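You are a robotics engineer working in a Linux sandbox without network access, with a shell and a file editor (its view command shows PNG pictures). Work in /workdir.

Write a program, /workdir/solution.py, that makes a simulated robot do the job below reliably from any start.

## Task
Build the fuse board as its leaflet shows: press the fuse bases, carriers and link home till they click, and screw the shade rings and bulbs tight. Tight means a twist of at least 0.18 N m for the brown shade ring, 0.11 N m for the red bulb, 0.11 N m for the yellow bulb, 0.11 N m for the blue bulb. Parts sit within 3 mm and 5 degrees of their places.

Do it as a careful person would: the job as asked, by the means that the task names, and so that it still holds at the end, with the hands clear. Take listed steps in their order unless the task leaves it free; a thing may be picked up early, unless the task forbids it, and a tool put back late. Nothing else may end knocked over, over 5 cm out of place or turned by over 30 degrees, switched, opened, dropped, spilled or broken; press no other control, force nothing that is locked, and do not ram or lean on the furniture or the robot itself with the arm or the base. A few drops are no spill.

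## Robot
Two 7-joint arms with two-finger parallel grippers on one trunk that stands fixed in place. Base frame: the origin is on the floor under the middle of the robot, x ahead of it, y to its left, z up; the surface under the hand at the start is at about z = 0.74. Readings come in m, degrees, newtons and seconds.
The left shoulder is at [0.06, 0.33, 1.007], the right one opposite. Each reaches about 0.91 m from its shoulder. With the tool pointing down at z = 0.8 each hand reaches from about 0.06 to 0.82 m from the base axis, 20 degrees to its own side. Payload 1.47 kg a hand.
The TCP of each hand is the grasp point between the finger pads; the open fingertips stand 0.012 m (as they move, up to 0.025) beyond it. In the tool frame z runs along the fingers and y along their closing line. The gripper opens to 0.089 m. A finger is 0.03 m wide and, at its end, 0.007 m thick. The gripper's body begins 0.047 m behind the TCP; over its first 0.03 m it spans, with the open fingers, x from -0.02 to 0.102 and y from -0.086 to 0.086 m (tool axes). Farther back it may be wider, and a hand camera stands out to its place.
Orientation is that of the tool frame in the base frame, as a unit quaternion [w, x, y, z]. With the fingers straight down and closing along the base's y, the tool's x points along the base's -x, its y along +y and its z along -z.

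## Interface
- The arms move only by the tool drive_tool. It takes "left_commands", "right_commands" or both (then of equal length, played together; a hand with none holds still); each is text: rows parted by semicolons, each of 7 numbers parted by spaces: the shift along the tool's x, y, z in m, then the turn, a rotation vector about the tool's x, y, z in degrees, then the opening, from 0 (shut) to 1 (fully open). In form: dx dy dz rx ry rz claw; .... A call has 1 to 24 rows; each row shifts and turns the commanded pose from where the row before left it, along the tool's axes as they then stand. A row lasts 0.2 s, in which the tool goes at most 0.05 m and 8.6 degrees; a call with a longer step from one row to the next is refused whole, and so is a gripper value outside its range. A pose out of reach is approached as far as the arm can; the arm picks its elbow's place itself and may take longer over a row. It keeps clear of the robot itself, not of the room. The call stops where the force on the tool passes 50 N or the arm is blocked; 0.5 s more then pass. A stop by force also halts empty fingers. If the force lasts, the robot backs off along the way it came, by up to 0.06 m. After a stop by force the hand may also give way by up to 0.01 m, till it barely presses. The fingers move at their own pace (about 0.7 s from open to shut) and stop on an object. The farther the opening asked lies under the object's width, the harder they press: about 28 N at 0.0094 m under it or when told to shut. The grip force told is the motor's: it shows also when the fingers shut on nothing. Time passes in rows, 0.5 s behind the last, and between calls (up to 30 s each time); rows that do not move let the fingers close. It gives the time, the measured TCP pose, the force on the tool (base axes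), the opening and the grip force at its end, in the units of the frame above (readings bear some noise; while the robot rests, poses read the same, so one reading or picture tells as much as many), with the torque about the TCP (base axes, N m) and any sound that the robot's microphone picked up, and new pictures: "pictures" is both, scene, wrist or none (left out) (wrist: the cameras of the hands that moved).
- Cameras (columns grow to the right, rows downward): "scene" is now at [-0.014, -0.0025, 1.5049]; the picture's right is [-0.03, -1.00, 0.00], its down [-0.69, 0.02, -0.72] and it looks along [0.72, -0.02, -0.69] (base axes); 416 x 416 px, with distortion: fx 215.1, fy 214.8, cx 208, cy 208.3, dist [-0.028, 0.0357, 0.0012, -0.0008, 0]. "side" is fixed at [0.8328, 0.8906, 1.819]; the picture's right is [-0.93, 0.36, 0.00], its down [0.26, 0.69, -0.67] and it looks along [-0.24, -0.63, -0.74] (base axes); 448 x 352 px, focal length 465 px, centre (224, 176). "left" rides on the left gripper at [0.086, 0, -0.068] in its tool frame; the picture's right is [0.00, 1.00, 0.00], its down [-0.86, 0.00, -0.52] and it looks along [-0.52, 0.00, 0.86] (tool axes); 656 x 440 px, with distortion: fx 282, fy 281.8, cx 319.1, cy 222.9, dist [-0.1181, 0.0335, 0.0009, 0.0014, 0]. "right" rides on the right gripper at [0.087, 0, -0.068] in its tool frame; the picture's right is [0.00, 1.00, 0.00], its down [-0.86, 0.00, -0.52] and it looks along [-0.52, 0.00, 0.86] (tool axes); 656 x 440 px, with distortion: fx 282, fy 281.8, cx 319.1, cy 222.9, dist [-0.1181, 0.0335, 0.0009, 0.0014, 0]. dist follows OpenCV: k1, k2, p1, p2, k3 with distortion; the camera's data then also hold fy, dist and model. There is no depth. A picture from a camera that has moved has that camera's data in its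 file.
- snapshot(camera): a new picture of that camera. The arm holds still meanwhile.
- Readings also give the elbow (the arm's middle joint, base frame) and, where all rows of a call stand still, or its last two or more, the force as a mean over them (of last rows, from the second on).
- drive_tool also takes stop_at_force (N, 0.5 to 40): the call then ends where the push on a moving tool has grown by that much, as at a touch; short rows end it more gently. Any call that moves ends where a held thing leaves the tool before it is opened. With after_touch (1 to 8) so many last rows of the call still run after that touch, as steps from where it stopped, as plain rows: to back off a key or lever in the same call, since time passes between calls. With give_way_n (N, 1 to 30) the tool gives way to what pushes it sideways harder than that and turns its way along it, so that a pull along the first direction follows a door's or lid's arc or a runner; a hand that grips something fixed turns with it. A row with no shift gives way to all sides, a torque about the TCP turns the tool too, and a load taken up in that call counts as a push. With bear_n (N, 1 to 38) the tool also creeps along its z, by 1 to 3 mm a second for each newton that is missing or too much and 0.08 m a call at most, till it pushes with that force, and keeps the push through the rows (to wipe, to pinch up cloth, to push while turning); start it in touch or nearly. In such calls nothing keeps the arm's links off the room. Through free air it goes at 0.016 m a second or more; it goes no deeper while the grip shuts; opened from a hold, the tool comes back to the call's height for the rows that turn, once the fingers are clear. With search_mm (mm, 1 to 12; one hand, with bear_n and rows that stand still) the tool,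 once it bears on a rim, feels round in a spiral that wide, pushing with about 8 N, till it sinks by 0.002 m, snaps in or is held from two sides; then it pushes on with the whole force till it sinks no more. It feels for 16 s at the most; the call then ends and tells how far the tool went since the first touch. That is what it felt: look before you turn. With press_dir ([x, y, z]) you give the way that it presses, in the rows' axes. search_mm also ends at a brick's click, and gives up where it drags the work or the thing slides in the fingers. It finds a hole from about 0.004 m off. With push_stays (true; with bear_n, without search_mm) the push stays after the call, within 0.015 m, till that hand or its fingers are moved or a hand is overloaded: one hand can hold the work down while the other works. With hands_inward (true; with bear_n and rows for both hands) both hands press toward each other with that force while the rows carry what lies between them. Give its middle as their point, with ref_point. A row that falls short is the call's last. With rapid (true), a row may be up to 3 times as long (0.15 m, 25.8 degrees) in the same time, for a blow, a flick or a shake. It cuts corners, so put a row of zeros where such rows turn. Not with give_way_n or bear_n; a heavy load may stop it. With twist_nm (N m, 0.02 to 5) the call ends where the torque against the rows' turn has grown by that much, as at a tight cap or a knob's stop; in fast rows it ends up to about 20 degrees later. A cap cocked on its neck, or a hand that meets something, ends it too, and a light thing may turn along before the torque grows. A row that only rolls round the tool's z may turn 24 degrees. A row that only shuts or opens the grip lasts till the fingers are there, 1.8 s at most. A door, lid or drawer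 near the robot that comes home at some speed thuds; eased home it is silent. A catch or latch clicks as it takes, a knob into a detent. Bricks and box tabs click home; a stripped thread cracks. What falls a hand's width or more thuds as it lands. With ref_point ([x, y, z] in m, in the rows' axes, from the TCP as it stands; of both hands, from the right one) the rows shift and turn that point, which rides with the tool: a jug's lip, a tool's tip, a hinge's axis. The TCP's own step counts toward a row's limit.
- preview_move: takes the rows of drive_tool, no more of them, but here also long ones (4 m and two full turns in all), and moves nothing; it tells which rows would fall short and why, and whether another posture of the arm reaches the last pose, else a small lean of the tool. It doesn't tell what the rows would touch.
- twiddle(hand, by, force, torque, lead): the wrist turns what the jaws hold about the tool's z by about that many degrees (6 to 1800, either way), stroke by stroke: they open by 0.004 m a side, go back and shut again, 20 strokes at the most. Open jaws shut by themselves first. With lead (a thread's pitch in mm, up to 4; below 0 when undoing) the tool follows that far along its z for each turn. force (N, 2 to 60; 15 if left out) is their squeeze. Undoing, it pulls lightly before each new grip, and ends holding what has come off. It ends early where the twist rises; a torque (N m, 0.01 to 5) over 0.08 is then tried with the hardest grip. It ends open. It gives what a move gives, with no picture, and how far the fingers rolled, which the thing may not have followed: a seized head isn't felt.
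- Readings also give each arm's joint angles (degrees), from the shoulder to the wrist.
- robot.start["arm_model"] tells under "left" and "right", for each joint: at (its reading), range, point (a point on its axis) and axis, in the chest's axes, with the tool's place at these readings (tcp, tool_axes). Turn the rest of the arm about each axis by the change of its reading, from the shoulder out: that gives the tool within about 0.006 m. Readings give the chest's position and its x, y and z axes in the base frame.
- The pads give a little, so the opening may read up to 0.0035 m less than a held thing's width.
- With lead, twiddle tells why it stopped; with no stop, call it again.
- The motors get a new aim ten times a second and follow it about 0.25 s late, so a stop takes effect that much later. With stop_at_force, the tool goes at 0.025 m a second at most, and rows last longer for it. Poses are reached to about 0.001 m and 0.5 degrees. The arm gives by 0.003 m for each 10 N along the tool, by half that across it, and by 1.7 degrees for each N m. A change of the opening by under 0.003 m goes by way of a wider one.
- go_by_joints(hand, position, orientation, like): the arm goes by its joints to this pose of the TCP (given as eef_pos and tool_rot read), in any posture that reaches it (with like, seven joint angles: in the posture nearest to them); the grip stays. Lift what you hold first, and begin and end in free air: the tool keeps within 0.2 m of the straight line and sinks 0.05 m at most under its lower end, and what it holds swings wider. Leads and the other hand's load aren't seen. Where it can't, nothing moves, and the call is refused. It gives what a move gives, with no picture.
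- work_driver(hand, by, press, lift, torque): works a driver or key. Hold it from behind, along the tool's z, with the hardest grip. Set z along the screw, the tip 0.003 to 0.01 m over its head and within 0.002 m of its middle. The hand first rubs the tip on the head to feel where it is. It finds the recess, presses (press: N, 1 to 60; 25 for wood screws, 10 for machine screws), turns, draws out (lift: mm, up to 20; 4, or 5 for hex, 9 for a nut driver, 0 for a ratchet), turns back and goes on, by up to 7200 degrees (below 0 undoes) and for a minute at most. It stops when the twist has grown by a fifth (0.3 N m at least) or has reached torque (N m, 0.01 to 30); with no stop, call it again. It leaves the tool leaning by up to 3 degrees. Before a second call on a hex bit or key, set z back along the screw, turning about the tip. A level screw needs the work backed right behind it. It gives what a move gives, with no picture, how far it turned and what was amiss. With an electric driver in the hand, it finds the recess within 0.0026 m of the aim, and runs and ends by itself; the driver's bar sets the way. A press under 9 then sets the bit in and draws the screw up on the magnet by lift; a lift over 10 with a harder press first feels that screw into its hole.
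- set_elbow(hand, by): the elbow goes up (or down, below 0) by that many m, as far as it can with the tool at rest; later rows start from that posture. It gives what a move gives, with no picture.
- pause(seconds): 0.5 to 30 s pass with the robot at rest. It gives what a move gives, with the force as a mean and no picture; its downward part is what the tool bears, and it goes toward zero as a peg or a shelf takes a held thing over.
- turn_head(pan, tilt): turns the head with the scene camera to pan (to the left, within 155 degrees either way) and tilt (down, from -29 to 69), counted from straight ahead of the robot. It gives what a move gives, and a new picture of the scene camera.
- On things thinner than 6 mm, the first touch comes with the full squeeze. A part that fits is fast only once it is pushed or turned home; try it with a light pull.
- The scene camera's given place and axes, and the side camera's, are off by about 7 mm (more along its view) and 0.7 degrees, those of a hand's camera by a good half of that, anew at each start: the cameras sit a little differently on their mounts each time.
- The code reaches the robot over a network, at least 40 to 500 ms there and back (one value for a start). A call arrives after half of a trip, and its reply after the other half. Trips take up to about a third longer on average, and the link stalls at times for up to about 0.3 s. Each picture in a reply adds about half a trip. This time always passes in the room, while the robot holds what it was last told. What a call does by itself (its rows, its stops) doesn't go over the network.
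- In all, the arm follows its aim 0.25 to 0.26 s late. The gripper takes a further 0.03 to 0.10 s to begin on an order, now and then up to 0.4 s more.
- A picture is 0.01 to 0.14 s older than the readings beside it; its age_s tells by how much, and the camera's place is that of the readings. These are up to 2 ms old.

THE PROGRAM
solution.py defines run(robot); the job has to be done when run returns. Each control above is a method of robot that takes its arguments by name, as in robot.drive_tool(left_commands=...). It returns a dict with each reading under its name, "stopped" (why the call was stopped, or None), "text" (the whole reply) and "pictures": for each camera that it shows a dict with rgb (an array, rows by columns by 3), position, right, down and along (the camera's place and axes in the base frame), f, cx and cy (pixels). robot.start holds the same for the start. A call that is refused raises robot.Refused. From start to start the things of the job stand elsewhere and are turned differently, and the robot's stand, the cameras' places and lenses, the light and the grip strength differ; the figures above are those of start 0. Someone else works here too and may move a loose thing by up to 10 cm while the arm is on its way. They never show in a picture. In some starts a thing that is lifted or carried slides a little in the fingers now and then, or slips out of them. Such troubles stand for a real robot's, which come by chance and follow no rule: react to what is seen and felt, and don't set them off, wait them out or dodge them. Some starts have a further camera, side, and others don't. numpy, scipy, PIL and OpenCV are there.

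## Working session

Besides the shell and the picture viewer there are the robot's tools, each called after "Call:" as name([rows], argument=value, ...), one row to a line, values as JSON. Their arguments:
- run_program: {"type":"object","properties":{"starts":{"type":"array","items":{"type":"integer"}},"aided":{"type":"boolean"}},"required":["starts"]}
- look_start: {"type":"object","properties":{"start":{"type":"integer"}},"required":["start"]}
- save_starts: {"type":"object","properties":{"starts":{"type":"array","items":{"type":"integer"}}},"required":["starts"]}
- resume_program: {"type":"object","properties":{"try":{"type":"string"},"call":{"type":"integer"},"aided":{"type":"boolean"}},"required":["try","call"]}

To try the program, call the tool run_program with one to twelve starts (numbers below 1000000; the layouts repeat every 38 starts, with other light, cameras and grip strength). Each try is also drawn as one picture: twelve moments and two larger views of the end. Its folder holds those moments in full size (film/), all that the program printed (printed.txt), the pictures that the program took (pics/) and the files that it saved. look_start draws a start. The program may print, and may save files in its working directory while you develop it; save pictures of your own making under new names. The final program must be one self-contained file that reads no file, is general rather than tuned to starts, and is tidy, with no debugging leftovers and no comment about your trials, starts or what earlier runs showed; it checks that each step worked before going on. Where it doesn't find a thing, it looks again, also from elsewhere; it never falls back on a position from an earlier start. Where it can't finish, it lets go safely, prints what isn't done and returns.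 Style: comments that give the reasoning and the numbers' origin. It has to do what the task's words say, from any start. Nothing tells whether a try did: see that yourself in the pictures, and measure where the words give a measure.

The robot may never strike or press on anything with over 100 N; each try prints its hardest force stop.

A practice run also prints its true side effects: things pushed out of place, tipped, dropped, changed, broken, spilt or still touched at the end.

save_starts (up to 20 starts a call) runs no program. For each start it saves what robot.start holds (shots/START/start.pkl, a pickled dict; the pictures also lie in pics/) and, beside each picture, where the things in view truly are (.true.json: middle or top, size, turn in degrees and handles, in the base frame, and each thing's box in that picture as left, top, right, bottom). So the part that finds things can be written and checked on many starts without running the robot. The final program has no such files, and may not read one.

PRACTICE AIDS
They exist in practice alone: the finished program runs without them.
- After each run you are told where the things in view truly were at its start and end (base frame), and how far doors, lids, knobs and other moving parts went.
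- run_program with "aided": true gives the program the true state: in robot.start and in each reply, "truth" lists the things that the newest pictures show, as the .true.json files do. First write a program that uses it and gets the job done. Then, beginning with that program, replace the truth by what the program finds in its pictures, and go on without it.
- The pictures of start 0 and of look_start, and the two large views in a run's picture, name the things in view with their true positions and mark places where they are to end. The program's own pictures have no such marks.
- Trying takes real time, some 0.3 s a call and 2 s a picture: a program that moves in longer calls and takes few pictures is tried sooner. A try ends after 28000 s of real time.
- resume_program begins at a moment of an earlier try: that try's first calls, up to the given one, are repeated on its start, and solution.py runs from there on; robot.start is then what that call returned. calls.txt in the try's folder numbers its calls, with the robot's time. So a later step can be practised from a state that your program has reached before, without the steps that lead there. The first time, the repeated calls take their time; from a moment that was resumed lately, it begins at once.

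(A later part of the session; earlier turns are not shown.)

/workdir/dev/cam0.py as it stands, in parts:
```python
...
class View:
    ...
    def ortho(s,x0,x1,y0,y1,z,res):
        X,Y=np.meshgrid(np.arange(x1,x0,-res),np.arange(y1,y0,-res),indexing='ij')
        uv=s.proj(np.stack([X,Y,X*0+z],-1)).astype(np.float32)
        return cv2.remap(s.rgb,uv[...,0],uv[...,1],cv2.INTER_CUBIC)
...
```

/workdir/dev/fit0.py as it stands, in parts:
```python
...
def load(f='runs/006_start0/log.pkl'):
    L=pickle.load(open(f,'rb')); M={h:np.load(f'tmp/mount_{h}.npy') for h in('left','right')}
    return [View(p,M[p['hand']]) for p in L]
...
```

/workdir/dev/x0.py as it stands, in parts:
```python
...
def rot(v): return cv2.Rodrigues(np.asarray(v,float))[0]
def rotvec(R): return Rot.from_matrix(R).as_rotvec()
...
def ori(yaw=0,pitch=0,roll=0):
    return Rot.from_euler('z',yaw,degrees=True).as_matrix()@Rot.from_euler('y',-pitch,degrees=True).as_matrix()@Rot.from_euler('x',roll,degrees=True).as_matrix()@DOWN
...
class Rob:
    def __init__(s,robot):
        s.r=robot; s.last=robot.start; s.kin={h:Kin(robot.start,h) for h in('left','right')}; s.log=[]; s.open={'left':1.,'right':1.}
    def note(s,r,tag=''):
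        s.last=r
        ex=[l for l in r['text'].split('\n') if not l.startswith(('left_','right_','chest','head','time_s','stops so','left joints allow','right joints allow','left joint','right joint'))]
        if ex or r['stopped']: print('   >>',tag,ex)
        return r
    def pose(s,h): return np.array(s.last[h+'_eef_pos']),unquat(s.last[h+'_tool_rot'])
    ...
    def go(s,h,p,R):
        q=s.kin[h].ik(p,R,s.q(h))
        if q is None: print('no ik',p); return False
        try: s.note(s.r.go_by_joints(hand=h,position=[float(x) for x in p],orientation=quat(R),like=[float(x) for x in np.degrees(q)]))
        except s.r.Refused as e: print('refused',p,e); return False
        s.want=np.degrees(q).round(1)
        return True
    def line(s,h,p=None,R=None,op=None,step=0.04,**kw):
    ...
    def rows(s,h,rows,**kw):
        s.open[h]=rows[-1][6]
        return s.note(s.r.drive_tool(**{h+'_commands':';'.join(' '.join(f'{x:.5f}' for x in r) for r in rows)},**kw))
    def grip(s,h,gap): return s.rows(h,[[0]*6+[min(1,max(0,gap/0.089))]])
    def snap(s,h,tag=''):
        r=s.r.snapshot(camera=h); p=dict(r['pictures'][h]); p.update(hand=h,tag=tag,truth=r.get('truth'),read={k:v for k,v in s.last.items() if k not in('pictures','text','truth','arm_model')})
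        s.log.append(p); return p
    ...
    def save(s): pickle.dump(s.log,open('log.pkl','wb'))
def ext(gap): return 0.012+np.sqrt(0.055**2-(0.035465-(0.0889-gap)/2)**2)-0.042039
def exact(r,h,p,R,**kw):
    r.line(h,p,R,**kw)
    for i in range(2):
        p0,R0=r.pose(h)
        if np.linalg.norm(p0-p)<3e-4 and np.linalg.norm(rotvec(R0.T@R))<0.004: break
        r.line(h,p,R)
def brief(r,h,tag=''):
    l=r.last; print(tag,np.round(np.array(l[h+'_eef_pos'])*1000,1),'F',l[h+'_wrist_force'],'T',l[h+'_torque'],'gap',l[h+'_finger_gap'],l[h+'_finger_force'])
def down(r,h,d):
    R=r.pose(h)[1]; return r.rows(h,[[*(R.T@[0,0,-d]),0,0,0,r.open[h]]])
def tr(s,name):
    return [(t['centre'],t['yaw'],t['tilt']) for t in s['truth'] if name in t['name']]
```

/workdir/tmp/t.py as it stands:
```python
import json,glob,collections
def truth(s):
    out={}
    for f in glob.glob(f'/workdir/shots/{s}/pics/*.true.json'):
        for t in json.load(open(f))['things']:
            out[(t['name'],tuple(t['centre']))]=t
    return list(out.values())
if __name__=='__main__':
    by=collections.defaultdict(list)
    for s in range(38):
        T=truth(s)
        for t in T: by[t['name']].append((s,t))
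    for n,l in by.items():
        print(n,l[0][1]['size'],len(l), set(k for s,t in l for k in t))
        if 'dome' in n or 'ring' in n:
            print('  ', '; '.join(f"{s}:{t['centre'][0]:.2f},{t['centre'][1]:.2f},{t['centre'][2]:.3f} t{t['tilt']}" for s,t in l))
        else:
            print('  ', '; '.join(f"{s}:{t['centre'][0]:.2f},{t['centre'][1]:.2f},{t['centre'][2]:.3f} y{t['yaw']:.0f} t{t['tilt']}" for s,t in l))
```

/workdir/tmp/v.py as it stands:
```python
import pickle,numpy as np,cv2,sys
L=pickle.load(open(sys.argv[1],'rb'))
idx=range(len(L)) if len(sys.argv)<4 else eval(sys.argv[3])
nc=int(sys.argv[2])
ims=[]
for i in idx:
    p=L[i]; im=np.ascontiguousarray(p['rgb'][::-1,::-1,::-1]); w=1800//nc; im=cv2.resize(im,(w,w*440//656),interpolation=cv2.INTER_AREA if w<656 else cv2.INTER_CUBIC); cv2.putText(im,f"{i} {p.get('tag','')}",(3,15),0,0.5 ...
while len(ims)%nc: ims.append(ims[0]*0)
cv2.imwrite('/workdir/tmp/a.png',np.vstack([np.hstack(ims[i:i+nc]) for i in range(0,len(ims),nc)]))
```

```bash
cd /workdir; sed -i "s/s.kin={h:Kin(robot.start,h) for h in('left','right')}/st=robot.start if 'arm_model' in robot.start else pickle.load(open('\/workdir\/shots\/0\/start.pkl','rb')); s.kin={h:Kin(st,h) for h in('left','right')}/" dev/x0.py
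cat dev/x0.py > solution.py; cat >> solution.py <<'E'
def run(robot):
    print(list(robot.start.keys()))
    r=Rob(robot); up=np.array([0,0,1.]); h='right'; H=np.array([0.688,0.0233,0.782]); r.open[h]=0
    for i in range(3):
        x=r.note(robot.twiddle(hand=h,by=900,force=20,torque=0.25,lead=3)); brief(r,h,f't {x["time_s"]}')
        if x['stopped'] or i==1: break
    r.open[h]=r.last[h+'_finger_gap']/0.089
    r.grip(h,0.075); r.line(h,r.pose(h)[0]+0.04*up); print(tr(r.snap(h,'ring done'),'ring'))
    R=ori(-60); p=np.array([0.573,-0.295,0.789+0.0146])
    r.go(h,p+0.13*up,R); r.grip(h,0.066); exact(r,h,p,R); r.grip(h,0); brief(r,h,'bulb gripped'); r.line(h,p+0.1*up,R); r.snap(h,'bulb held')
    t=H+up*(0.020+0.0511); R=ori(0); r.go(h,t+0.035*up,R); exact(r,h,t+0.027*up,R); r.snap(h,'bulb over')
    for i in range(24):
        x=down(r,h,0.0015); brief(r,h,f'dz {1000*(r.pose(h)[0][2]-t[2]):.1f}')
        if r.last[h+'_wrist_force'][2]>5: break
    for i in range(2):
        x=r.note(robot.twiddle(hand=h,by=1200,force=20,torque=0.16,lead=3)); brief(r,h,f't {x["time_s"]} dz {1000*(r.pose(h)[0][2]-t[2]):.1f}')
    r.open[h]=r.last[h+'_finger_gap']/0.089
    r.grip(h,0.075); r.line(h,r.pose(h)[0]+0.03*up); print(tr(r.snap(h,'bulb done'),'yellow'))
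    r.go(h,[0.4,-0.3,1.0],ori(-60))
    h='left'; r.grip(h,0); p=np.array([0.588,0.1103,0.838+ext(0)+0.003]); R=ori(90); r.go(h,p+0.05*up,R); exact(r,h,p,R)
    for i in range(24):
        x=down(r,h,0.001); brief(r,h,f'dz {1000*(r.pose(h)[0][2]-p[2]):.1f}')
        if r.last[h+'_wrist_force'][2]>35: break
    r.line(h,p+0.06*up,op=1);  print(tr(r.snap(h,'carrier done'),'large fuse carrier'))
    r.save()
E
```

```text
(no output)
```

Call:
resume_program(try="007_start0", call=157, aided=true)

```text
start 0: the program ran to its end; ended at 329 s after 58 calls; force stops 0; side effects: none; picture: runs/008_start0/film.png
truly, at the start (base frame, m): cream lamp dome middle [0.548, -0.21, 0.764], turned 90.0 degrees; cream lamp dome middle [0.62, -0.446, 0.752], turned 136.0 degrees; cream lamp dome middle [0.466, -0.328, 0.758], turned -65.0 degrees; large fuse base middle [0.542, 0.322, 0.767], turned -87.0 degrees; large fuse carrier middle [0.657, 0.268, 0.768], turned 157.0 degrees; brown shade ring middle [0.407, -0.103, 0.746], turned -6.0 degrees; red bulb middle [0.792, -0.141, 0.789], turned 171.0 degrees; medium fuse base middle [0.464, 0.079, 0.76], turned -111.0 degrees; medium fuse carrier middle [0.681, 0.39, 0.766], turned 91.0 degrees; brown shade ring middle [0.719, -0.447, 0.746], turned -38.0 degrees; yellow bulb middle [0.573, -0.295, 0.789], turned 54.0 degrees; small fuse base middle [0.546, 0.38, 0.763], turned 87.0 degrees; small fuse carrier middle [0.777, 0.377, 0.764], turned -100.0 degrees; brown shade ring middle [0.617, -0.226, 0.758], turned -89.0 degrees; blue bulb middle [0.798, -0.241, 0.789], turned 164.0 degrees; black neutral link middle [0.593, 0.261, 0.763], turned 65.0 degrees
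truly, at the end (base frame, m): cream lamp dome middle [0.688, 0.022, 0.794], turned 150.0 degrees; cream lamp dome middle [0.62, -0.446, 0.752], turned 136.0 degrees; cream lamp dome middle [0.466, -0.328, 0.758], turned -65.0 degrees; large fuse base middle [0.588, 0.11, 0.797], turned -90.0 degrees; large fuse carrier middle [0.589, 0.11, 0.819], turned 90.0 degrees; brown shade ring middle [0.407, -0.103, 0.746], turned -6.0 degrees; red bulb middle [0.792, -0.141, 0.789], turned 171.0 degrees; medium fuse base middle [0.463, 0.079, 0.76], turned -111.0 degrees; medium fuse carrier middle [0.681, 0.39, 0.766], turned 91.0 degrees; brown shade ring middle [0.719, -0.447, 0.746], turned -38.0 degrees; yellow bulb middle [0.793, 0.113, 0.772], turned 143.0 degrees; small fuse base middle [0.546, 0.38, 0.763], turned 87.0 degrees; small fuse carrier middle [0.777, 0.377, 0.764], turned -100.0 degrees; brown shade ring middle [0.688, 0.022, 0.812], turned -2.0 degrees; blue bulb middle [0.798, -0.241, 0.789], turned 164.0 degrees; black neutral link middle [0.593, 0.261, 0.763], turned 65.0 degrees
2] T [-0.06, 0.05, 0.02] gap 0.0436 27.6
   >>  ['heard: thud', 'fingers rolled: 310.0', 'strokes: 2', 'stopped: the grip shut on nothing']
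t 289.3 dz 18.7 [683.4  15.8 871.8] F [-0.6, 0.0, 0.1] T [0.02, 0.01, -0.02] gap 0.0002 20.5
   >>  ['fingers rolled: 0.0', 'strokes: 0', 'stopped: the jaws are shut, and hold nothing']
t 291.5 dz 18.7 [683.4  15.8 871.8] F [-0.4, -0.3, 0.9] T [0.01, 0.01, -0.01] gap 0.0002 20.7
[([0.792, 0.113, 0.772], 143.0, 77)]
dz -1.1 [587.9 110.5 864.1] F [0.0, 0.2, -0.4] T [0.02, 0.02, 0.0] gap 0.0 22.8
dz -1.1 [588.  110.5 864.1] F [-1.6, 0.5, 1.6] T [-0.01, -0.05, -0.04] gap 0.0 22.6
dz -1.2 [588.  110.5 864. ] F [0.0, -0.1, 3.0] T [-0.02, -0.04, -0.01] gap 0.0 23.2
dz -1.2 [588.  110.4 864. ] F [-0.6, 0.5, 4.2] T [-0.01, -0.02, -0.03] gap 0.0 23.1
dz -1.4 [588.2 110.4 863.8] F [-0.1, 0.6, 6.1] T [0.05, 0.03, -0.05] gap 0.0 22.4
   >>  ['heard: snap']
dz -1.9 [588.8 110.2 863.3] F [-1.4, -0.2, 6.6] T [0.02, 0.05, -0.03] gap 0.0 22.0
dz -2.3 [588.8 110.2 862.9] F [-1.5, 1.2, 7.3] T [0.03, 0.07, -0.02] gap 0.0 22.7
dz -2.6 [588.7 110.3 862.6] F [-2.2, 1.1, 7.9] T [0.06, 0.06, 0.0] gap 0.0 21.4
dz -2.8 [588.6 110.3 862.4] F [-2.4, 1.8, 9.2] T [0.03, 0.03, 0.0] gap 0.0 22.5
dz -2.9 [588.6 110.4 862.3] F [-3.6, 2.4, 11.8] T [0.01, 0.09, -0.01] gap 0.0 22.2
dz -2.9 [588.6 110.4 862.3] F [-4.2, 1.9, 13.4] T [0.04, 0.11, -0.01] gap 0.0 21.9
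dz -2.9 [588.6 110.4 862.3] F [-4.7, 2.8, 13.8] T [0.06, 0.12, 0.0] gap 0.0 22.1
dz -2.9 [588.6 110.4 862.3] F [-6.2, 3.0, 16.0] T [0.07, 0.17, -0.04] gap 0.0 21.6
dz -2.9 [588.7 110.4 862.3] F [-6.4, 3.4, 18.5] T [0.09, 0.2, -0.05] gap 0.0 22.5
dz -3.0 [588.7 110.3 862.2] F [-7.9, 3.8, 20.3] T [0.05, 0.21, -0.01] gap 0.0 22.6
dz -3.0 [588.8 110.3 862.2] F [-8.8, 4.8, 21.3] T [0.07, 0.18, 0.01] gap 0.0 22.2
dz -3.0 [588.8 110.3 862.2] F [-9.1, 4.0, 22.2] T [0.06, 0.26, -0.01] gap 0.0 22.0
dz -3.0 [588.8 110.3 862.2] F [-10.5, 4.5, 23.9] T [0.08, 0.25, -0.02] gap 0.0 21.8
dz -3.0 [588.9 110.3 862.2] F [-11.6, 5.3, 26.1] T [0.09, 0.3, -0.04] gap 0.0 21.8
dz -3.0 [589.  110.2 862.2] F [-12.5, 5.8, 26.8] T [0.09, 0.26, -0.01] gap 0.0 21.7
dz -3.0 [589.  110.2 862.2] F [-13.0, 6.2, 29.7] T [0.09, 0.33, -0.02] gap 0.0 22.0
dz -3.0 [589.1 110.2 862.2] F [-12.5, 5.9, 30.8] T [0.12, 0.36, -0.06] gap 0.0 22.2
dz -3.0 [589.2 110.2 862.2] F [-14.2, 6.5, 32.8] T [0.11, 0.34, -0.05] gap 0.0 22.2
dz -2.8 [589.3 110.2 862.4] F [-15.7, 6.3, 33.4] T [0.14, 0.39, -0.03] gap 0.0 21.3
[([0.589, 0.11, 0.819], 90.0, 0)]
```

```bash
cd /workdir; head -40 runs/008_start0/printed.txt | cut -c1-420; ls runs/008_start0; python tmp/v.py runs/008_start0/log.pkl 3
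```

```text
['stopped', 'text', 'time_s', 'left_eef_pos', 'left_tool_rot', 'left_wrist_force', 'left_torque', 'left_finger_gap', 'left_finger_force', 'left_joint angles', 'left_elbow', 'right_eef_pos', 'right_tool_rot', 'right_wrist_force', 'right_torque', 'right_finger_gap', 'right_finger_force', 'right_joint angles', 'right_elbow', "right joints allow a turn about the tool's z of", 'chest position', 'chest axes', 'head pan, ti
   >>  ['fingers rolled: 837.0', 'strokes: 7', 'stopped: the twist at the wrist rose to the torque asked for']
t 243.0 [687.4  23.  830.4] F [-1.1, 0.1, 0.0] T [0.0, -0.03, 0.03] gap 0.0735 0.0
[([0.407, -0.103, 0.746], -6.0, 0), ([0.719, -0.447, 0.746], -38.0, 0), ([0.687, 0.023, 0.812], -2.0, 0)]
bulb gripped [ 572.7 -295.6  804.3] F [0.4, 0.4, 0.1] T [0.05, -0.02, -0.04] gap 0.0436 28.4
no ik [0.688  0.0233 0.8881]
   >>  ['right hand out of reach, approached as far as the arm can: row 9 (row 9: the arm is stretched; short by 0.009 m and 1.0 degrees)']
   >>  ['right hand out of reach, approached as far as the arm can: row 1 (row 1: the arm is stretched; short by 0.009 m and 1.0 degrees)']
   >>  ['right hand out of reach, approached as far as the arm can: row 1 (row 1: the arm is stretched; short by 0.008 m and 1.0 degrees)']
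dz 23.7 [684.3  16.3 876.8] F [-0.9, -0.3, 0.3] T [-0.01, -0.03, -0.01] gap 0.0436 27.7
dz 22.7 [684.1  16.3 875.8] F [0.3, 0.3, -0.2] T [-0.03, 0.03, 0.02] gap 0.0436 28.0
dz 22.3 [684.3  16.3 875.4] F [-0.4, -0.4, 1.1] T [-0.02, 0.02, 0.0] gap 0.0436 27.6
dz 22.3 [683.9  16.1 875.4] F [1.1, 0.2, 3.6] T [-0.01, 0.01, -0.02] gap 0.0436 27.2
dz 22.3 [683.9  16.1 875.4] F [0.0, 0.6, 5.2] T [-0.06, 0.05, 0.02] gap 0.0436 27.6
   >>  ['heard: thud', 'fingers rolled: 310.0', 'strokes: 2', 'stopped: the grip shut on nothing']
t 289.3 dz 18.7 [683.4  15.8 871.8] F [-0.6, 0.0, 0.1] T [0.02, 0.01, -0.02] gap 0.0002 20.5
   >>  ['fingers rolled: 0.0', 'strokes: 0', 'stopped: the jaws are shut, and hold nothing']
t 291.5 dz 18.7 [683.4  15.8 871.8] F [-0.4, -0.3, 0.9] T [0.01, 0.01, -0.01] gap 0.0002 20.7
[([0.792, 0.113, 0.772], 143.0, 77)]
dz -1.1 [587.9 110.5 864.1] F [0.0, 0.2, -0.4] T [0.02, 0.02, 0.0] gap 0.0 22.8
dz -1.1 [588.  110.5 864.1] F [-1.6, 0.5, 1.6] T [-0.01, -0.05, -0.04] gap 0.0 22.6
dz -1.2 [588.  110.5 864. ] F [0.0, -0.1, 3.0] T [-0.02, -0.04, -0.01] gap 0.0 23.2
dz -1.2 [588.  110.4 864. ] F [-0.6, 0.5, 4.2] T [-0.01, -0.02, -0.03] gap 0.0 23.1
dz -1.4 [588.2 110.4 863.8] F [-0.1, 0.6, 6.1] T [0.05, 0.03, -0.05] gap 0.0 22.4
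   >>  ['heard: snap']
dz -1.9 [588.8 110.2 863.3] F [-1.4, -0.2, 6.6] T [0.02, 0.05, -0.03] gap 0.0 22.0
dz -2.3 [588.8 110.2 862.9] F [-1.5, 1.2, 7.3] T [0.03, 0.07, -0.02] gap 0.0 22.7
dz -2.6 [588.7 110.3 862.6] F [-2.2, 1.1, 7.9] T [0.06, 0.06, 0.0] gap 0.0 21.4
dz -2.8 [588.6 110.3 862.4] F [-2.4, 1.8, 9.2] T [0.03, 0.03, 0.0] gap 0.0 22.5
dz -2.9 [588.6 110.4 862.3] F [-3.6, 2.4, 11.8] T [0.01, 0.09, -0.01] gap 0.0 22.2
dz -2.9 [588.6 110.4 862.3] F [-4.2, 1.9, 13.4] T [0.04, 0.11, -0.01] gap 0.0 21.9
dz -2.9 [588.6 110.4 862.3] F [-4.7, 2.8, 13.8] T [0.06, 0.12, 0.0] gap 0.0 22.1
dz -2.9 [588.6 110.4 862.3] F [-6.2, 3.0, 16.0] T [0.07, 0.17, -0.04] gap 0.0 21.6
dz -2.9 [588.7 110.4 862.3] F [-6.4, 3.4, 18.5] T [0.09, 0.2, -0.05] gap 0.0 22.5
dz -3.0 [588.7 110.3 862.2] F [-7.9, 3.8, 20.3] T [0.05, 0.21, -0.01] gap 0.0 22.6
dz -3.0 [588.8 110.3 862.2] F [-8.8, 4.8, 21.3] T [0.07, 0.18, 0.01] gap 0.0 22.2
dz -3.0 [588.8 110.3 862.2] F [-9.1, 4.0, 22.2] T [0.06, 0.26, -0.01] gap 0.0 22.0
dz -3.0 [588.8 110.3 862.2] F [-10.5, 4.5, 23.9] T [0.08, 0.25, -0.02] gap 0.0 21.8
dz -3.0 [588.9 110.3 862.2] F [-11.6, 5.3, 26.1] T [0.09, 0.3, -0.04] gap 0.0 21.8
dz -3.0 [589.  110.2 862.2] F [-12.5, 5.8, 26.8] T [0.09, 0.26, -0.01] gap 0.0 21.7
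calls.txt
film
film.png
log.pkl
pics
printed.txt
solution.py
```

View /workdir/tmp/a.png

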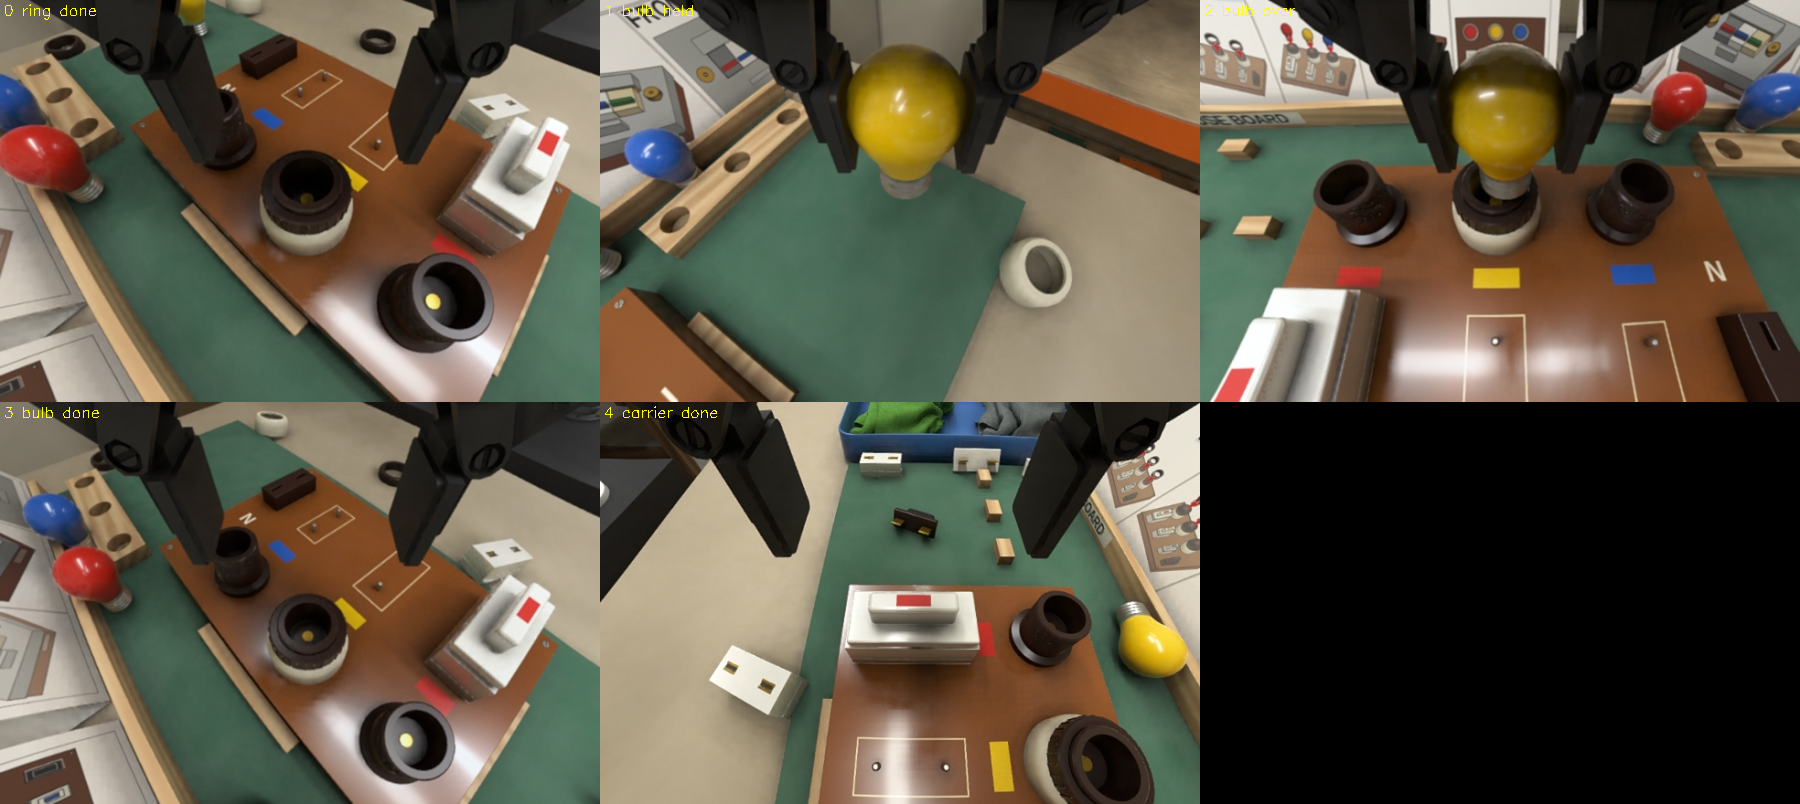

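```bash
cd /workdir; cat > tmp/b.py <<'E'
import sys; sys.path[:0]=['tmp','dev']
from t import truth
from cam0 import *
ims=[]
for s in range(38):
    S=pickle.load(open(f'shots/{s}/start.pkl','rb')); T=truth(s)
    zs=sorted(round(t['centre'][2]-t['size'][2]/2,3) for t in T if t['tilt']==0)
    v=View(S['pictures']['scene']); o=v.ortho(0.2,1.2,-0.8,0.8,0.752,0.005)
    ims.append(o[...,::-1])
    print(s,S['chest position'],S['head pan, tilt'],zs[0],zs[-1],len(T),list(S['pictures']),S['left_eef_pos'],S['right_eef_pos'],round(S['pictures']['left']['f']),S['pictures']['left']['rgb'].shape)
while len(ims)%6: ims.append(ims[0]*0)
cv2.imwrite('tmp/a.png',np.vstack([np.hstack(ims[i:i+6]) for i in range(0,len(ims),6)]))
E
python tmp/b.py | awk 'NR%3==1'
```

```text
0 [0.0, 0.0001, 1.0069] [-1.7, 43.9] 0.74 0.753 16 ['scene', 'right', 'left', 'side'] [0.4083, 0.2177, 1.0576] [0.4206, -0.1932, 1.0137] 282 (440, 656, 3)
3 [-0.0001, 0.0001, 1.007] [-6.7, 56.5] 0.74 0.753 16 ['scene', 'right', 'left', 'side'] [0.4423, 0.136, 1.0375] [0.4301, -0.1709, 1.0156] 282 (440, 656, 3)
6 [0.0, -0.0, 1.0068] [2.9, 53.9] 0.74 0.756 16 ['scene', 'right', 'left', 'side'] [0.43, 0.1714, 1.0164] [0.4318, -0.1665, 1.0341] 282 (440, 656, 3)
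9 [-0.0, -0.0002, 1.0071] [-6.7, 52.9] 0.74 0.756 16 ['scene', 'right', 'left', 'side'] [0.4406, 0.1407, 1.0225] [0.5232, -0.3025, 1.0238] 282 (440, 656, 3)
12 [0.0, 0.0001, 1.0071] [-3.0, 59.1] 0.74 0.753 16 ['scene', 'right', 'left', 'side'] [0.4049, 0.2239, 1.0604] [0.4306, -0.1697, 1.0695] 282 (440, 656, 3)
15 [-0.0002, 0.0, 1.0071] [-5.2, 50.4] 0.74 0.756 16 ['scene', 'right', 'left', 'side'] [0.4262, 0.1808, 1.0235] [0.4367, -0.1535, 1.0185] 282 (440, 656, 3)
18 [-0.0, 0.0, 1.0071] [0.0, 51.6] 0.74 0.756 16 ['scene', 'right', 'left', 'side'] [0.3646, 0.2854, 1.0855] [0.4541, -0.0897, 1.032] 282 (440, 656, 3)
21 [-0.0001, -0.0002, 1.007] [-4.4, 46.7] 0.74 0.756 16 ['scene', 'right', 'left', 'side'] [0.4289, 0.1742, 1.0244] [0.419, -0.1969, 1.0155] 282 (440, 656, 3)
24 [-0.0001, -0.0001, 1.0071] [3.8, 49.4] 0.74 0.754 16 ['scene', 'right', 'left', 'side'] [0.4146, 0.2055, 1.0347] [0.433, -0.1635, 1.0044] 282 (440, 656, 3)
27 [0.0, -0.0002, 1.0069] [-10.0, 52.3] 0.74 0.753 16 ['scene', 'right', 'left', 'side'] [0.4486, 0.1137, 1.0045] [0.5598, -0.2408, 1.0008] 282 (440, 656, 3)
30 [0.0001, 0.0001, 1.007] [-1.7, 50.5] 0.74 0.754 16 ['scene', 'right', 'left', 'side'] [0.3762, 0.2694, 1.083] [0.4443, -0.1299, 1.038] 282 (440, 656, 3)
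33 [0.0, 0.0, 1.0069] [5.8, 54.4] 0.74 0.753 16 ['scene', 'right', 'left', 'side'] [0.4371, 0.2798, 1.0837] [0.4349, -0.1585, 1.0495] 282 (440, 656, 3)
36 [0.0001, 0.0, 1.0069] [-0.4, 51.5] 0.74 0.754 16 ['scene', 'right', 'left', 'side'] [0.4427, 0.135, 1.0464] [0.4085, -0.2176, 1.0608] 282 (440, 656, 3)
```

View /workdir/tmp/a.png

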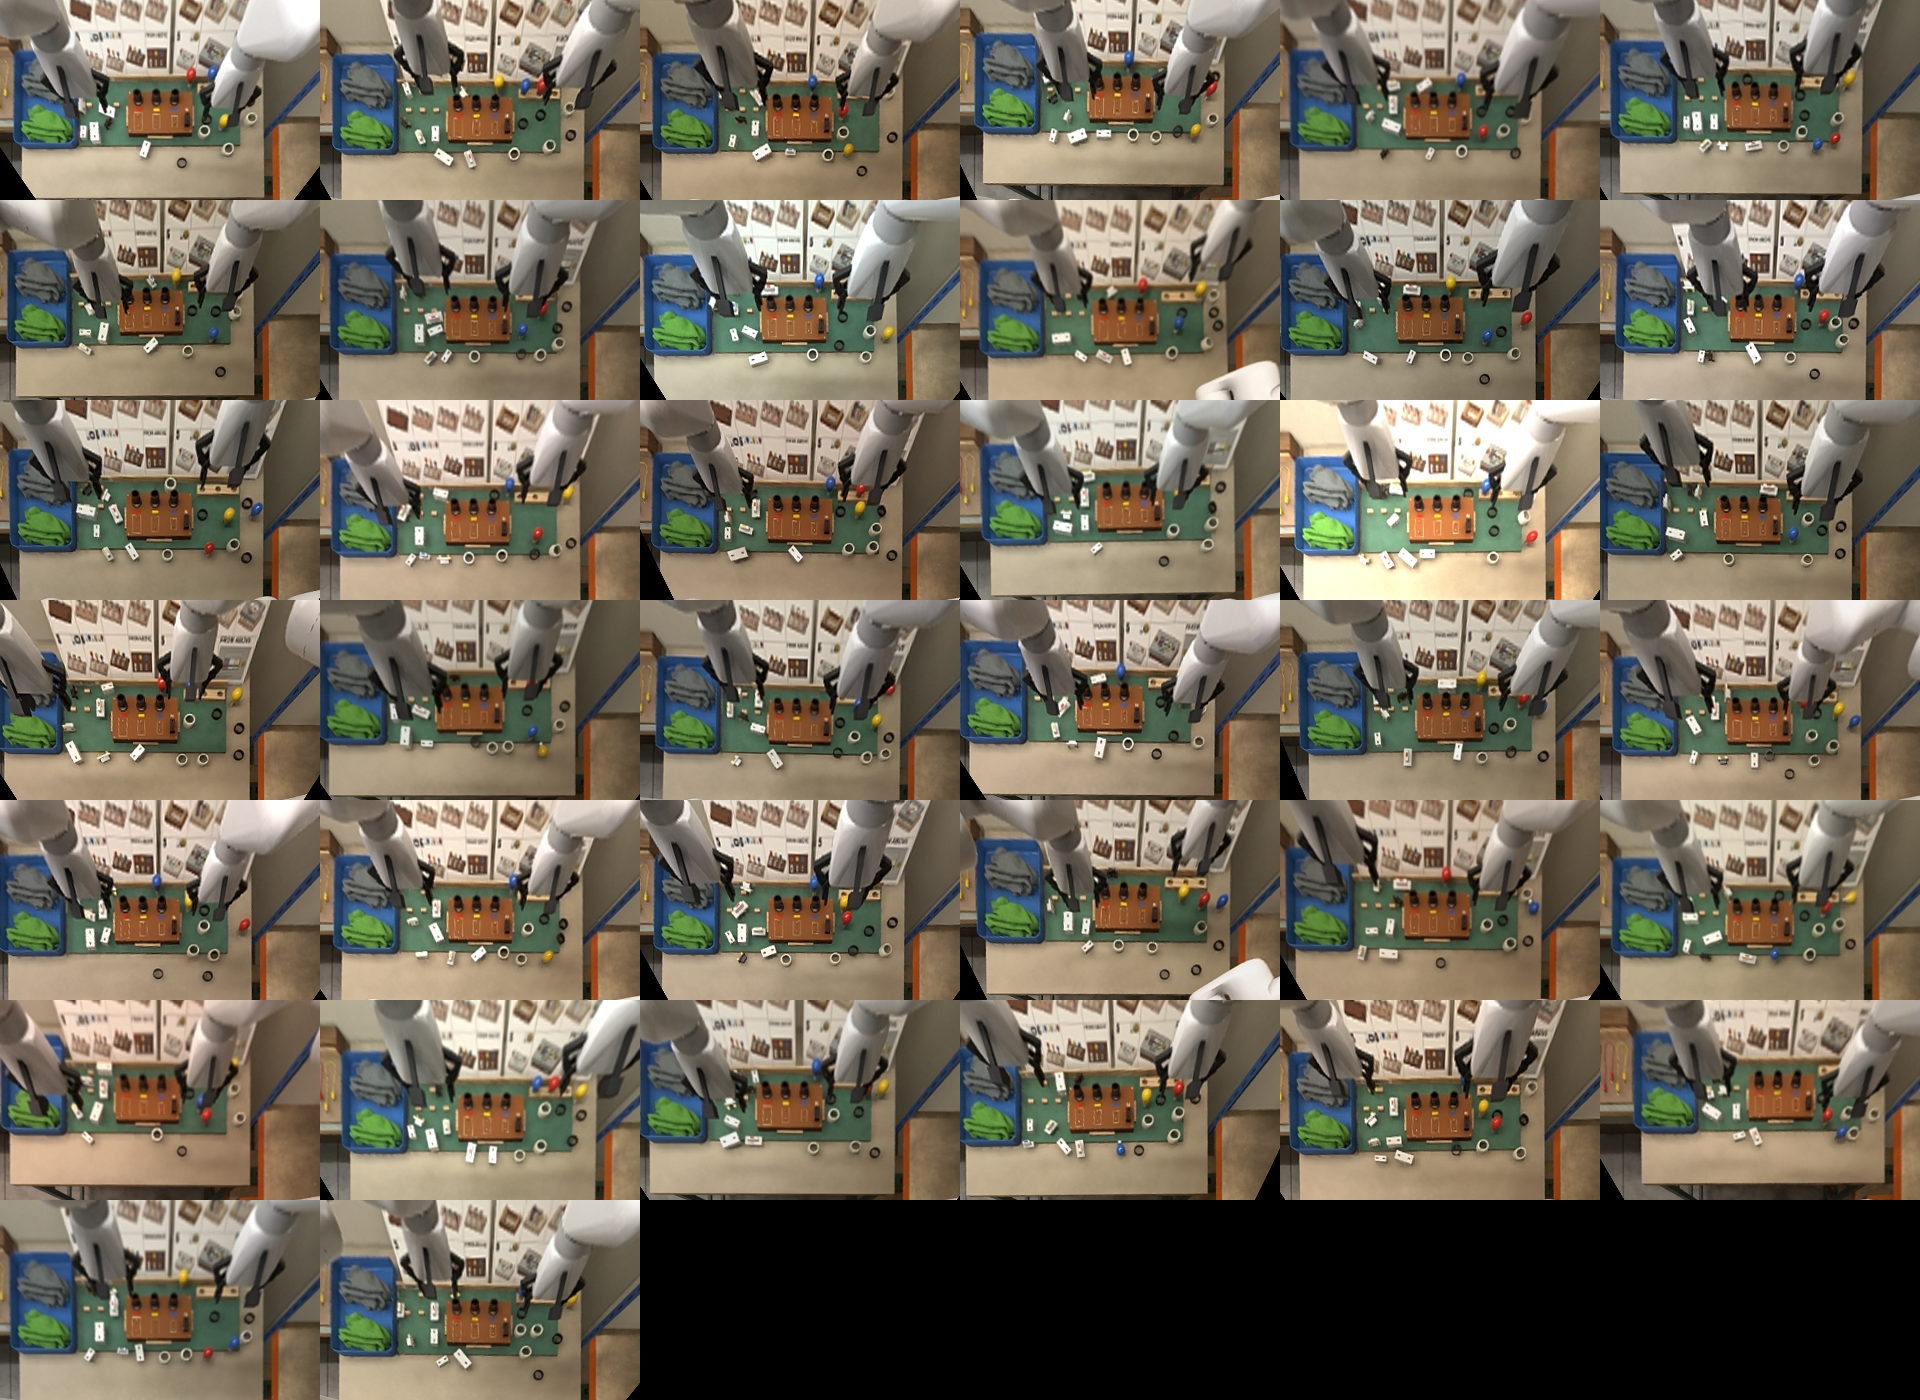

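```bash
cd /workdir; cat > tmp/b.py <<'E'
import sys; sys.path[:0]=['tmp','dev']
from t import truth
from cam0 import *
out={}
for s in range(38):
    S=pickle.load(open(f'shots/{s}/start.pkl','rb')); T=truth(s)
    v=View(S['pictures']['scene']); o=v.ortho(0.2,1.2,-0.8,0.8,0.775,0.004).astype(np.float32)+8
    rg=np.log(o[...,0]/o[...,1]); rg=np.clip(rg-np.median(rg),-0.3,0.35)
    best=None
    for yaw in (-6,-3,0,3,6):
        X,Y=np.meshgrid(np.arange(40,-41,-1)*0.004,np.arange(60,-61,-1)*0.004,indexing='ij'); c,sn=np.cos(np.radians(yaw)),np.sin(np.radians(yaw)); x=c*X+sn*Y; y=-sn*X+c*Y
        t=np.where((abs(x)<0.1)&(abs(y)<0.155),1.,np.where((abs(x)<0.14)&(abs(y)<0.22),-1.,0)).astype(np.float32)
        m=cv2.matchTemplate(rg,t,cv2.TM_CCORR); i,j=np.unravel_index(m.argmax(),m.shape)
        if best is None or m.max()>best[0]: best=(m.max(),1.2-(i+40)*0.004,0.8-(j+60)*0.004,yaw)
    _,x,y,yaw=best; out[s]=(x,y)
    d=[min(np.hypot(x+0.055-0.06,y+c-sy) for sy in(0.33,-0.33)) for c in(0.1052,0.0181,-0.0691)]
    print(s,f'{best[0]:.0f} {x:.3f} {y:.3f} {yaw}',np.round(d,3),end=' | ' if s%2==0 else '\n')
pickle.dump(out,open('tmp/board_rough.pkl','wb'))
E
python tmp/b.py
```

```text
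0 1904 0.612 0.004 -3 [0.646 0.681 0.662] | 1 1833 0.580 0.000 3 [0.617 0.654 0.631]
2 1669 0.584 0.004 3 [0.62  0.656 0.637] | 3 1735 0.676 -0.004 3 [0.709 0.742 0.718]
4 1700 0.596 0.016 -3 [0.627 0.661 0.653] | 5 1802 0.636 0.008 3 [0.667 0.7   0.686]
6 1800 0.612 0.044 3 [0.633 0.663 0.679] | 7 1859 0.576 0.012 -3 [0.609 0.645 0.633]
8 1803 0.580 0.032 3 [0.606 0.64  0.645] | 9 1910 0.568 -0.024 3 [0.616 0.65  0.611]
10 1799 0.576 0.048 -3 [0.598 0.629 0.649] | 11 1772 0.580 -0.008 -3 [0.62  0.658 0.628]
12 1798 0.596 0.008 -3 [0.63  0.665 0.649] | 13 1920 0.568 0.016 3 [0.6   0.636 0.627]
14 1913 0.576 0.000 -3 [0.614 0.651 0.628] | 15 1728 0.636 -0.044 -3 [0.686 0.7   0.667]
16 1866 0.580 -0.004 3 [0.619 0.656 0.63 ] | 17 1824 0.576 0.060 -3 [0.594 0.624 0.655]
18 1788 0.580 0.076 -3 [0.594 0.622 0.66 ] | 19 1709 0.628 0.048 -3 [0.648 0.677 0.695]
20 1907 0.568 0.000 -3 [0.606 0.644 0.621] | 21 1711 0.632 0.048 3 [0.651 0.68  0.699]
22 1720 0.584 -0.048 3 [0.64  0.652 0.617] | 23 1842 0.568 0.008 -3 [0.603 0.64  0.624]
24 1736 0.576 0.064 3 [0.593 0.622 0.657] | 25 1861 0.580 0.000 -3 [0.617 0.654 0.631]
26 1781 0.576 0.000 -3 [0.614 0.651 0.628] | 27 1738 0.632 -0.036 3 [0.679 0.7   0.666]
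28 1724 0.596 0.016 3 [0.627 0.661 0.653] | 29 1833 0.564 0.004 -3 [0.601 0.638 0.619]
30 1802 0.672 0.060 -3 [0.687 0.713 0.74 ] | 31 1784 0.588 -0.052 3 [0.645 0.654 0.619]
32 1701 0.640 0.052 -3 [0.658 0.686 0.708] | 33 1759 0.628 0.092 3 [0.637 0.661 0.695]
34 1705 0.588 0.008 3 [0.622 0.657 0.642] | 35 1745 0.688 -0.096 -3 [0.755 0.728 0.703]
36 1823 0.588 0.008 -3 [0.622 0.657 0.642] | 37 1806 0.564 0.008 -3 [0.6   0.636 0.62 ]
```

```bash
cd /workdir; cat >> dev/x0.py <<'E'
def Rz(a): return rot([0,0,np.radians(a)])
def path_rows(poses,op):
    return [[*(R0.T@(p1-p0)),*np.degrees(rotvec(R0.T@R1)),op] for (p0,R0),(p1,R1) in zip(poses[:-1],poses[1:])]
def turn(r,h,C,deg,step,lead=0.003,still=0,**kw):
    p,R=r.pose(h); n=int(np.ceil(abs(deg)/step))
    P=[(C+Rz(-deg*i/n)@(p-C)-np.array([0,0,lead*deg*i/n/360]),Rz(-deg*i/n)@R) for i in range(n+1)]
    x=r.rows(h,path_rows(P,r.open[h])+[[0]*6+[r.open[h]]]*still,**kw)
    p1,R1=r.pose(h); return -np.degrees(rotvec(R1@R.T)[2]),x
def tz(r,h,C):
    return (np.array(r.last[h+'_torque'])+np.cross(r.pose(h)[0]-C,r.last[h+'_wrist_force']))[2]
E
cat dev/x0.py > solution.py; cat >> solution.py <<'E'
def run(robot):
    r=Rob(robot); up=np.array([0,0,1.]); h='right'; H=np.array([0.6873,0.023,0.782]); r.open[h]=0
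    az=np.degrees(np.arctan2(0.353,0.628))
    def stroke(zc,w,lean,half,tw,push=0):
        R=Rz(az+half)@ori(0,lean); p=H+up*zc
        r.grip(h,w+0.012); p0,R0=r.pose(h)
        r.line(h,p,R); exact(r,h,p,R); r.grip(h,0)
        if push: down(r,h,push)
        a,x=turn(r,h,H,2*half,8,twist_nm=tw,still=0); brief(r,h,f't {x["time_s"]} turned {a:.1f} tz {tz(r,h,H):.3f}')
        return x['stopped']
    def fine(n,d):
        tot=0
        for i in range(n):
            a,x=turn(r,h,H,d,8,still=3); tot+=a; print(f'{tot:.1f}:{tz(r,h,H):.3f}',end=' ')
            if 'crack' in x['text']: break
        brief(r,h)
    r.grip(h,0.07); r.line(h,r.pose(h)[0]+0.02*up); p=r.pose(h)[0]; r.go(h,H+up*0.075,Rz(az+45)@ori(0,22))
    for i in range(14):
        if stroke(0.036+0.0175-0.0003*i-0.002,0.05,22,45,0.1): break
    fine(10,3)
    r.grip(h,0.075); r.line(h,r.pose(h)[0]+0.04*up); print(tr(r.snap(h,'ring done'),'ring'))
    R=ori(-30,22); p=np.array([0.573,-0.295,0.789+0.0146])
    r.go(h,p+0.13*up,R); r.grip(h,0.066); exact(r,h,p,R); r.grip(h,0); brief(r,h,'bulb gripped'); r.line(h,p+0.12*up,R); r.snap(h,'bulb held')
    t=H+up*(0.020+0.0511); R=Rz(az+45)@ori(0,22); r.go(h,t+0.045*up,R); exact(r,h,t+0.025*up,R); r.snap(h,'bulb over')
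    for i in range(24):
        x=down(r,h,0.0015); brief(r,h,f'dz {1000*(r.pose(h)[0][2]-t[2]):.1f}')
        if r.last[h+'_wrist_force'][2]>5: break
    z=r.pose(h)[0][2]-H[2]
    a,x=turn(r,h,H,90,8,twist_nm=0.08); brief(r,h,f'turned {a:.1f} tz {tz(r,h,H):.3f}')
    for i in range(16):
        if stroke(z-0.00075*(i+1),0.044,22,45,0.08,0.001): break
    print(tr(r.snap(h,'bulb done'),'yellow'))
    fine(30,3)
    r.grip(h,0.075); r.line(h,r.pose(h)[0]+0.03*up); print(tr(r.snap(h,'bulb done'),'yellow'))
    r.save()
E
```

```text
(no output)
```

Call:
resume_program(try="007_start0", call=157, aided=true)

```text
start 0: the program ran to its end; ended at 334 s after 118 calls; force stops 0; side effects: none; picture: runs/009_start0/film.png
truly, at the start (base frame, m): cream lamp dome middle [0.548, -0.21, 0.764], turned 90.0 degrees; cream lamp dome middle [0.62, -0.446, 0.752], turned 136.0 degrees; cream lamp dome middle [0.466, -0.328, 0.758], turned -65.0 degrees; large fuse base middle [0.542, 0.322, 0.767], turned -87.0 degrees; large fuse carrier middle [0.657, 0.268, 0.768], turned 157.0 degrees; brown shade ring middle [0.407, -0.103, 0.746], turned -6.0 degrees; red bulb middle [0.792, -0.141, 0.789], turned 171.0 degrees; medium fuse base middle [0.464, 0.079, 0.76], turned -111.0 degrees; medium fuse carrier middle [0.681, 0.39, 0.766], turned 91.0 degrees; brown shade ring middle [0.719, -0.447, 0.746], turned -38.0 degrees; yellow bulb middle [0.573, -0.295, 0.789], turned 54.0 degrees; small fuse base middle [0.546, 0.38, 0.763], turned 87.0 degrees; small fuse carrier middle [0.777, 0.377, 0.764], turned -100.0 degrees; brown shade ring middle [0.617, -0.226, 0.758], turned -89.0 degrees; blue bulb middle [0.798, -0.241, 0.789], turned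 164.0 degrees; black neutral link middle [0.593, 0.261, 0.763], turned 65.0 degrees
truly, at the end (base frame, m): cream lamp dome middle [0.688, 0.022, 0.794], turned 86.0 degrees; cream lamp dome middle [0.62, -0.446, 0.752], turned 136.0 degrees; cream lamp dome middle [0.466, -0.328, 0.758], turned -65.0 degrees; large fuse base middle [0.588, 0.11, 0.797], turned -90.0 degrees; large fuse carrier middle [0.588, 0.11, 0.821], turned 90.0 degrees; brown shade ring middle [0.407, -0.103, 0.746], turned -6.0 degrees; red bulb middle [0.792, -0.141, 0.789], turned 171.0 degrees; medium fuse base middle [0.463, 0.079, 0.76], turned -111.0 degrees; medium fuse carrier middle [0.681, 0.39, 0.766], turned 91.0 degrees; brown shade ring middle [0.719, -0.447, 0.746], turned -38.0 degrees; yellow bulb middle [0.622, 0.029, 0.819], turned 18.0 degrees; small fuse base middle [0.546, 0.38, 0.763], turned 87.0 degrees; small fuse carrier middle [0.777, 0.377, 0.764], turned -100.0 degrees; brown shade ring middle [0.687, 0.022, 0.817], turned -7.0 degrees; blue bulb middle [0.798, -0.241, 0.789], turned 164.0 degrees; black neutral link middle [0.593, 0.261, 0.763], turned 65.0 degrees
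.5, -0.2] T [0.01, -0.04, -0.01] gap 0.0432 25.7
dz -0.8 [667.6 -37.4 852.3] F [-0.3, -0.5, 0.0] T [0.01, -0.02, 0.0] gap 0.0432 25.5
dz -2.1 [667.6 -38.3 851. ] F [0.9, 0.6, -0.1] T [-0.02, -0.03, 0.0] gap 0.0432 25.3
dz -3.4 [667.5 -38.4 849.7] F [0.3, 0.5, 0.5] T [0.0, -0.01, 0.0] gap 0.0432 25.8
turned 89.7 tz -0.025 [625.4  42.  849.3] F [0.2, 0.5, -0.6] T [0.05, 0.0, 0.01] gap 0.0432 25.8
   >>  ['right hand out of reach, approached as far as the arm can: row 12 (row 12: joint 7 at its end (1 is at the shoulder); short by 0.002 m and 3.0 degrees)']
   >>  ['right hand out of reach, approached as far as the arm can: row 1 (row 1: joint 7 at its end (1 is at the shoulder); short by 0.004 m and 6.0 degrees)']
   >>  ['right hand out of reach, approached as far as the arm can: row 1 (row 1: joint 7 at its end (1 is at the shoulder); short by 0.004 m and 6.0 degrees)']
   >>  ['right hand out of reach, approached as far as the arm can: row 1 (row 1: joint 7 at its end (1 is at the shoulder); short by 0.004 m and 6.0 degrees)']
t 272.8 turned 89.6 tz 0.090 [690.9  34.2 850.9] F [-5.8, -1.3, 11.3] T [0.03, 0.16, 0.03] gap 0.0 22.3
   >>  ['right hand out of reach, approached as far as the arm can: row 12 (row 12: joint 7 at its end (1 is at the shoulder); short by 0.0 m and 4.0 degrees)']
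   >>  ['right hand out of reach, approached as far as the arm can: row 1 (row 1: joint 7 at its end (1 is at the shoulder); short by 0.001 m and 7.0 degrees)']
   >>  ['right hand out of reach, approached as far as the arm can: row 1 (row 1: joint 7 at its end (1 is at the shoulder); short by 0.001 m and 7.0 degrees)']
   >>  ['right hand out of reach, approached as far as the arm can: row 1 (row 1: joint 7 at its end (1 is at the shoulder); short by 0.001 m and 7.0 degrees)']
   >>  ['stopped in row 3 (right hand): the held thing left the tool; the commanded pose is now the measured one']
t 284.8 turned 5.9 tz 0.029 [689.4  24.6 844.8] F [-0.6, -1.1, 1.6] T [0.0, -0.03, 0.03] gap 0.0 22.3
[([0.622, 0.029, 0.819], 18.0, 0)]
2.9:-0.029 5.7:-0.041 8.8:-0.024 11.6:-0.001 14.8:0.008 17.8:0.009 21.1:-0.019 23.9:-0.052 26.9:0.033 29.9:0.033 32.8:-0.029 35.8:-0.024 39.0:0.012 41.7:-0.012 45.0:0.008 47.6:0.003 50.9:-0.030 53.8:-0.028 56.7:0.020 60.0:0.001 62.7:-0.059 65.9:-0.018 68.7:0.022 71.6:-0.009 74.9:0.019 77.8:-0.007 80.8:-0.009 83.6:-0.042 86.7:-0.040 89.5:-0.050  [688.9  19.9 845.2] F [-0.2, 0.2, 0.1] T [-0.01, 0.0, -0.05] gap 0.0 22.9
[([0.622, 0.029, 0.819], 18.0, 0)]
```

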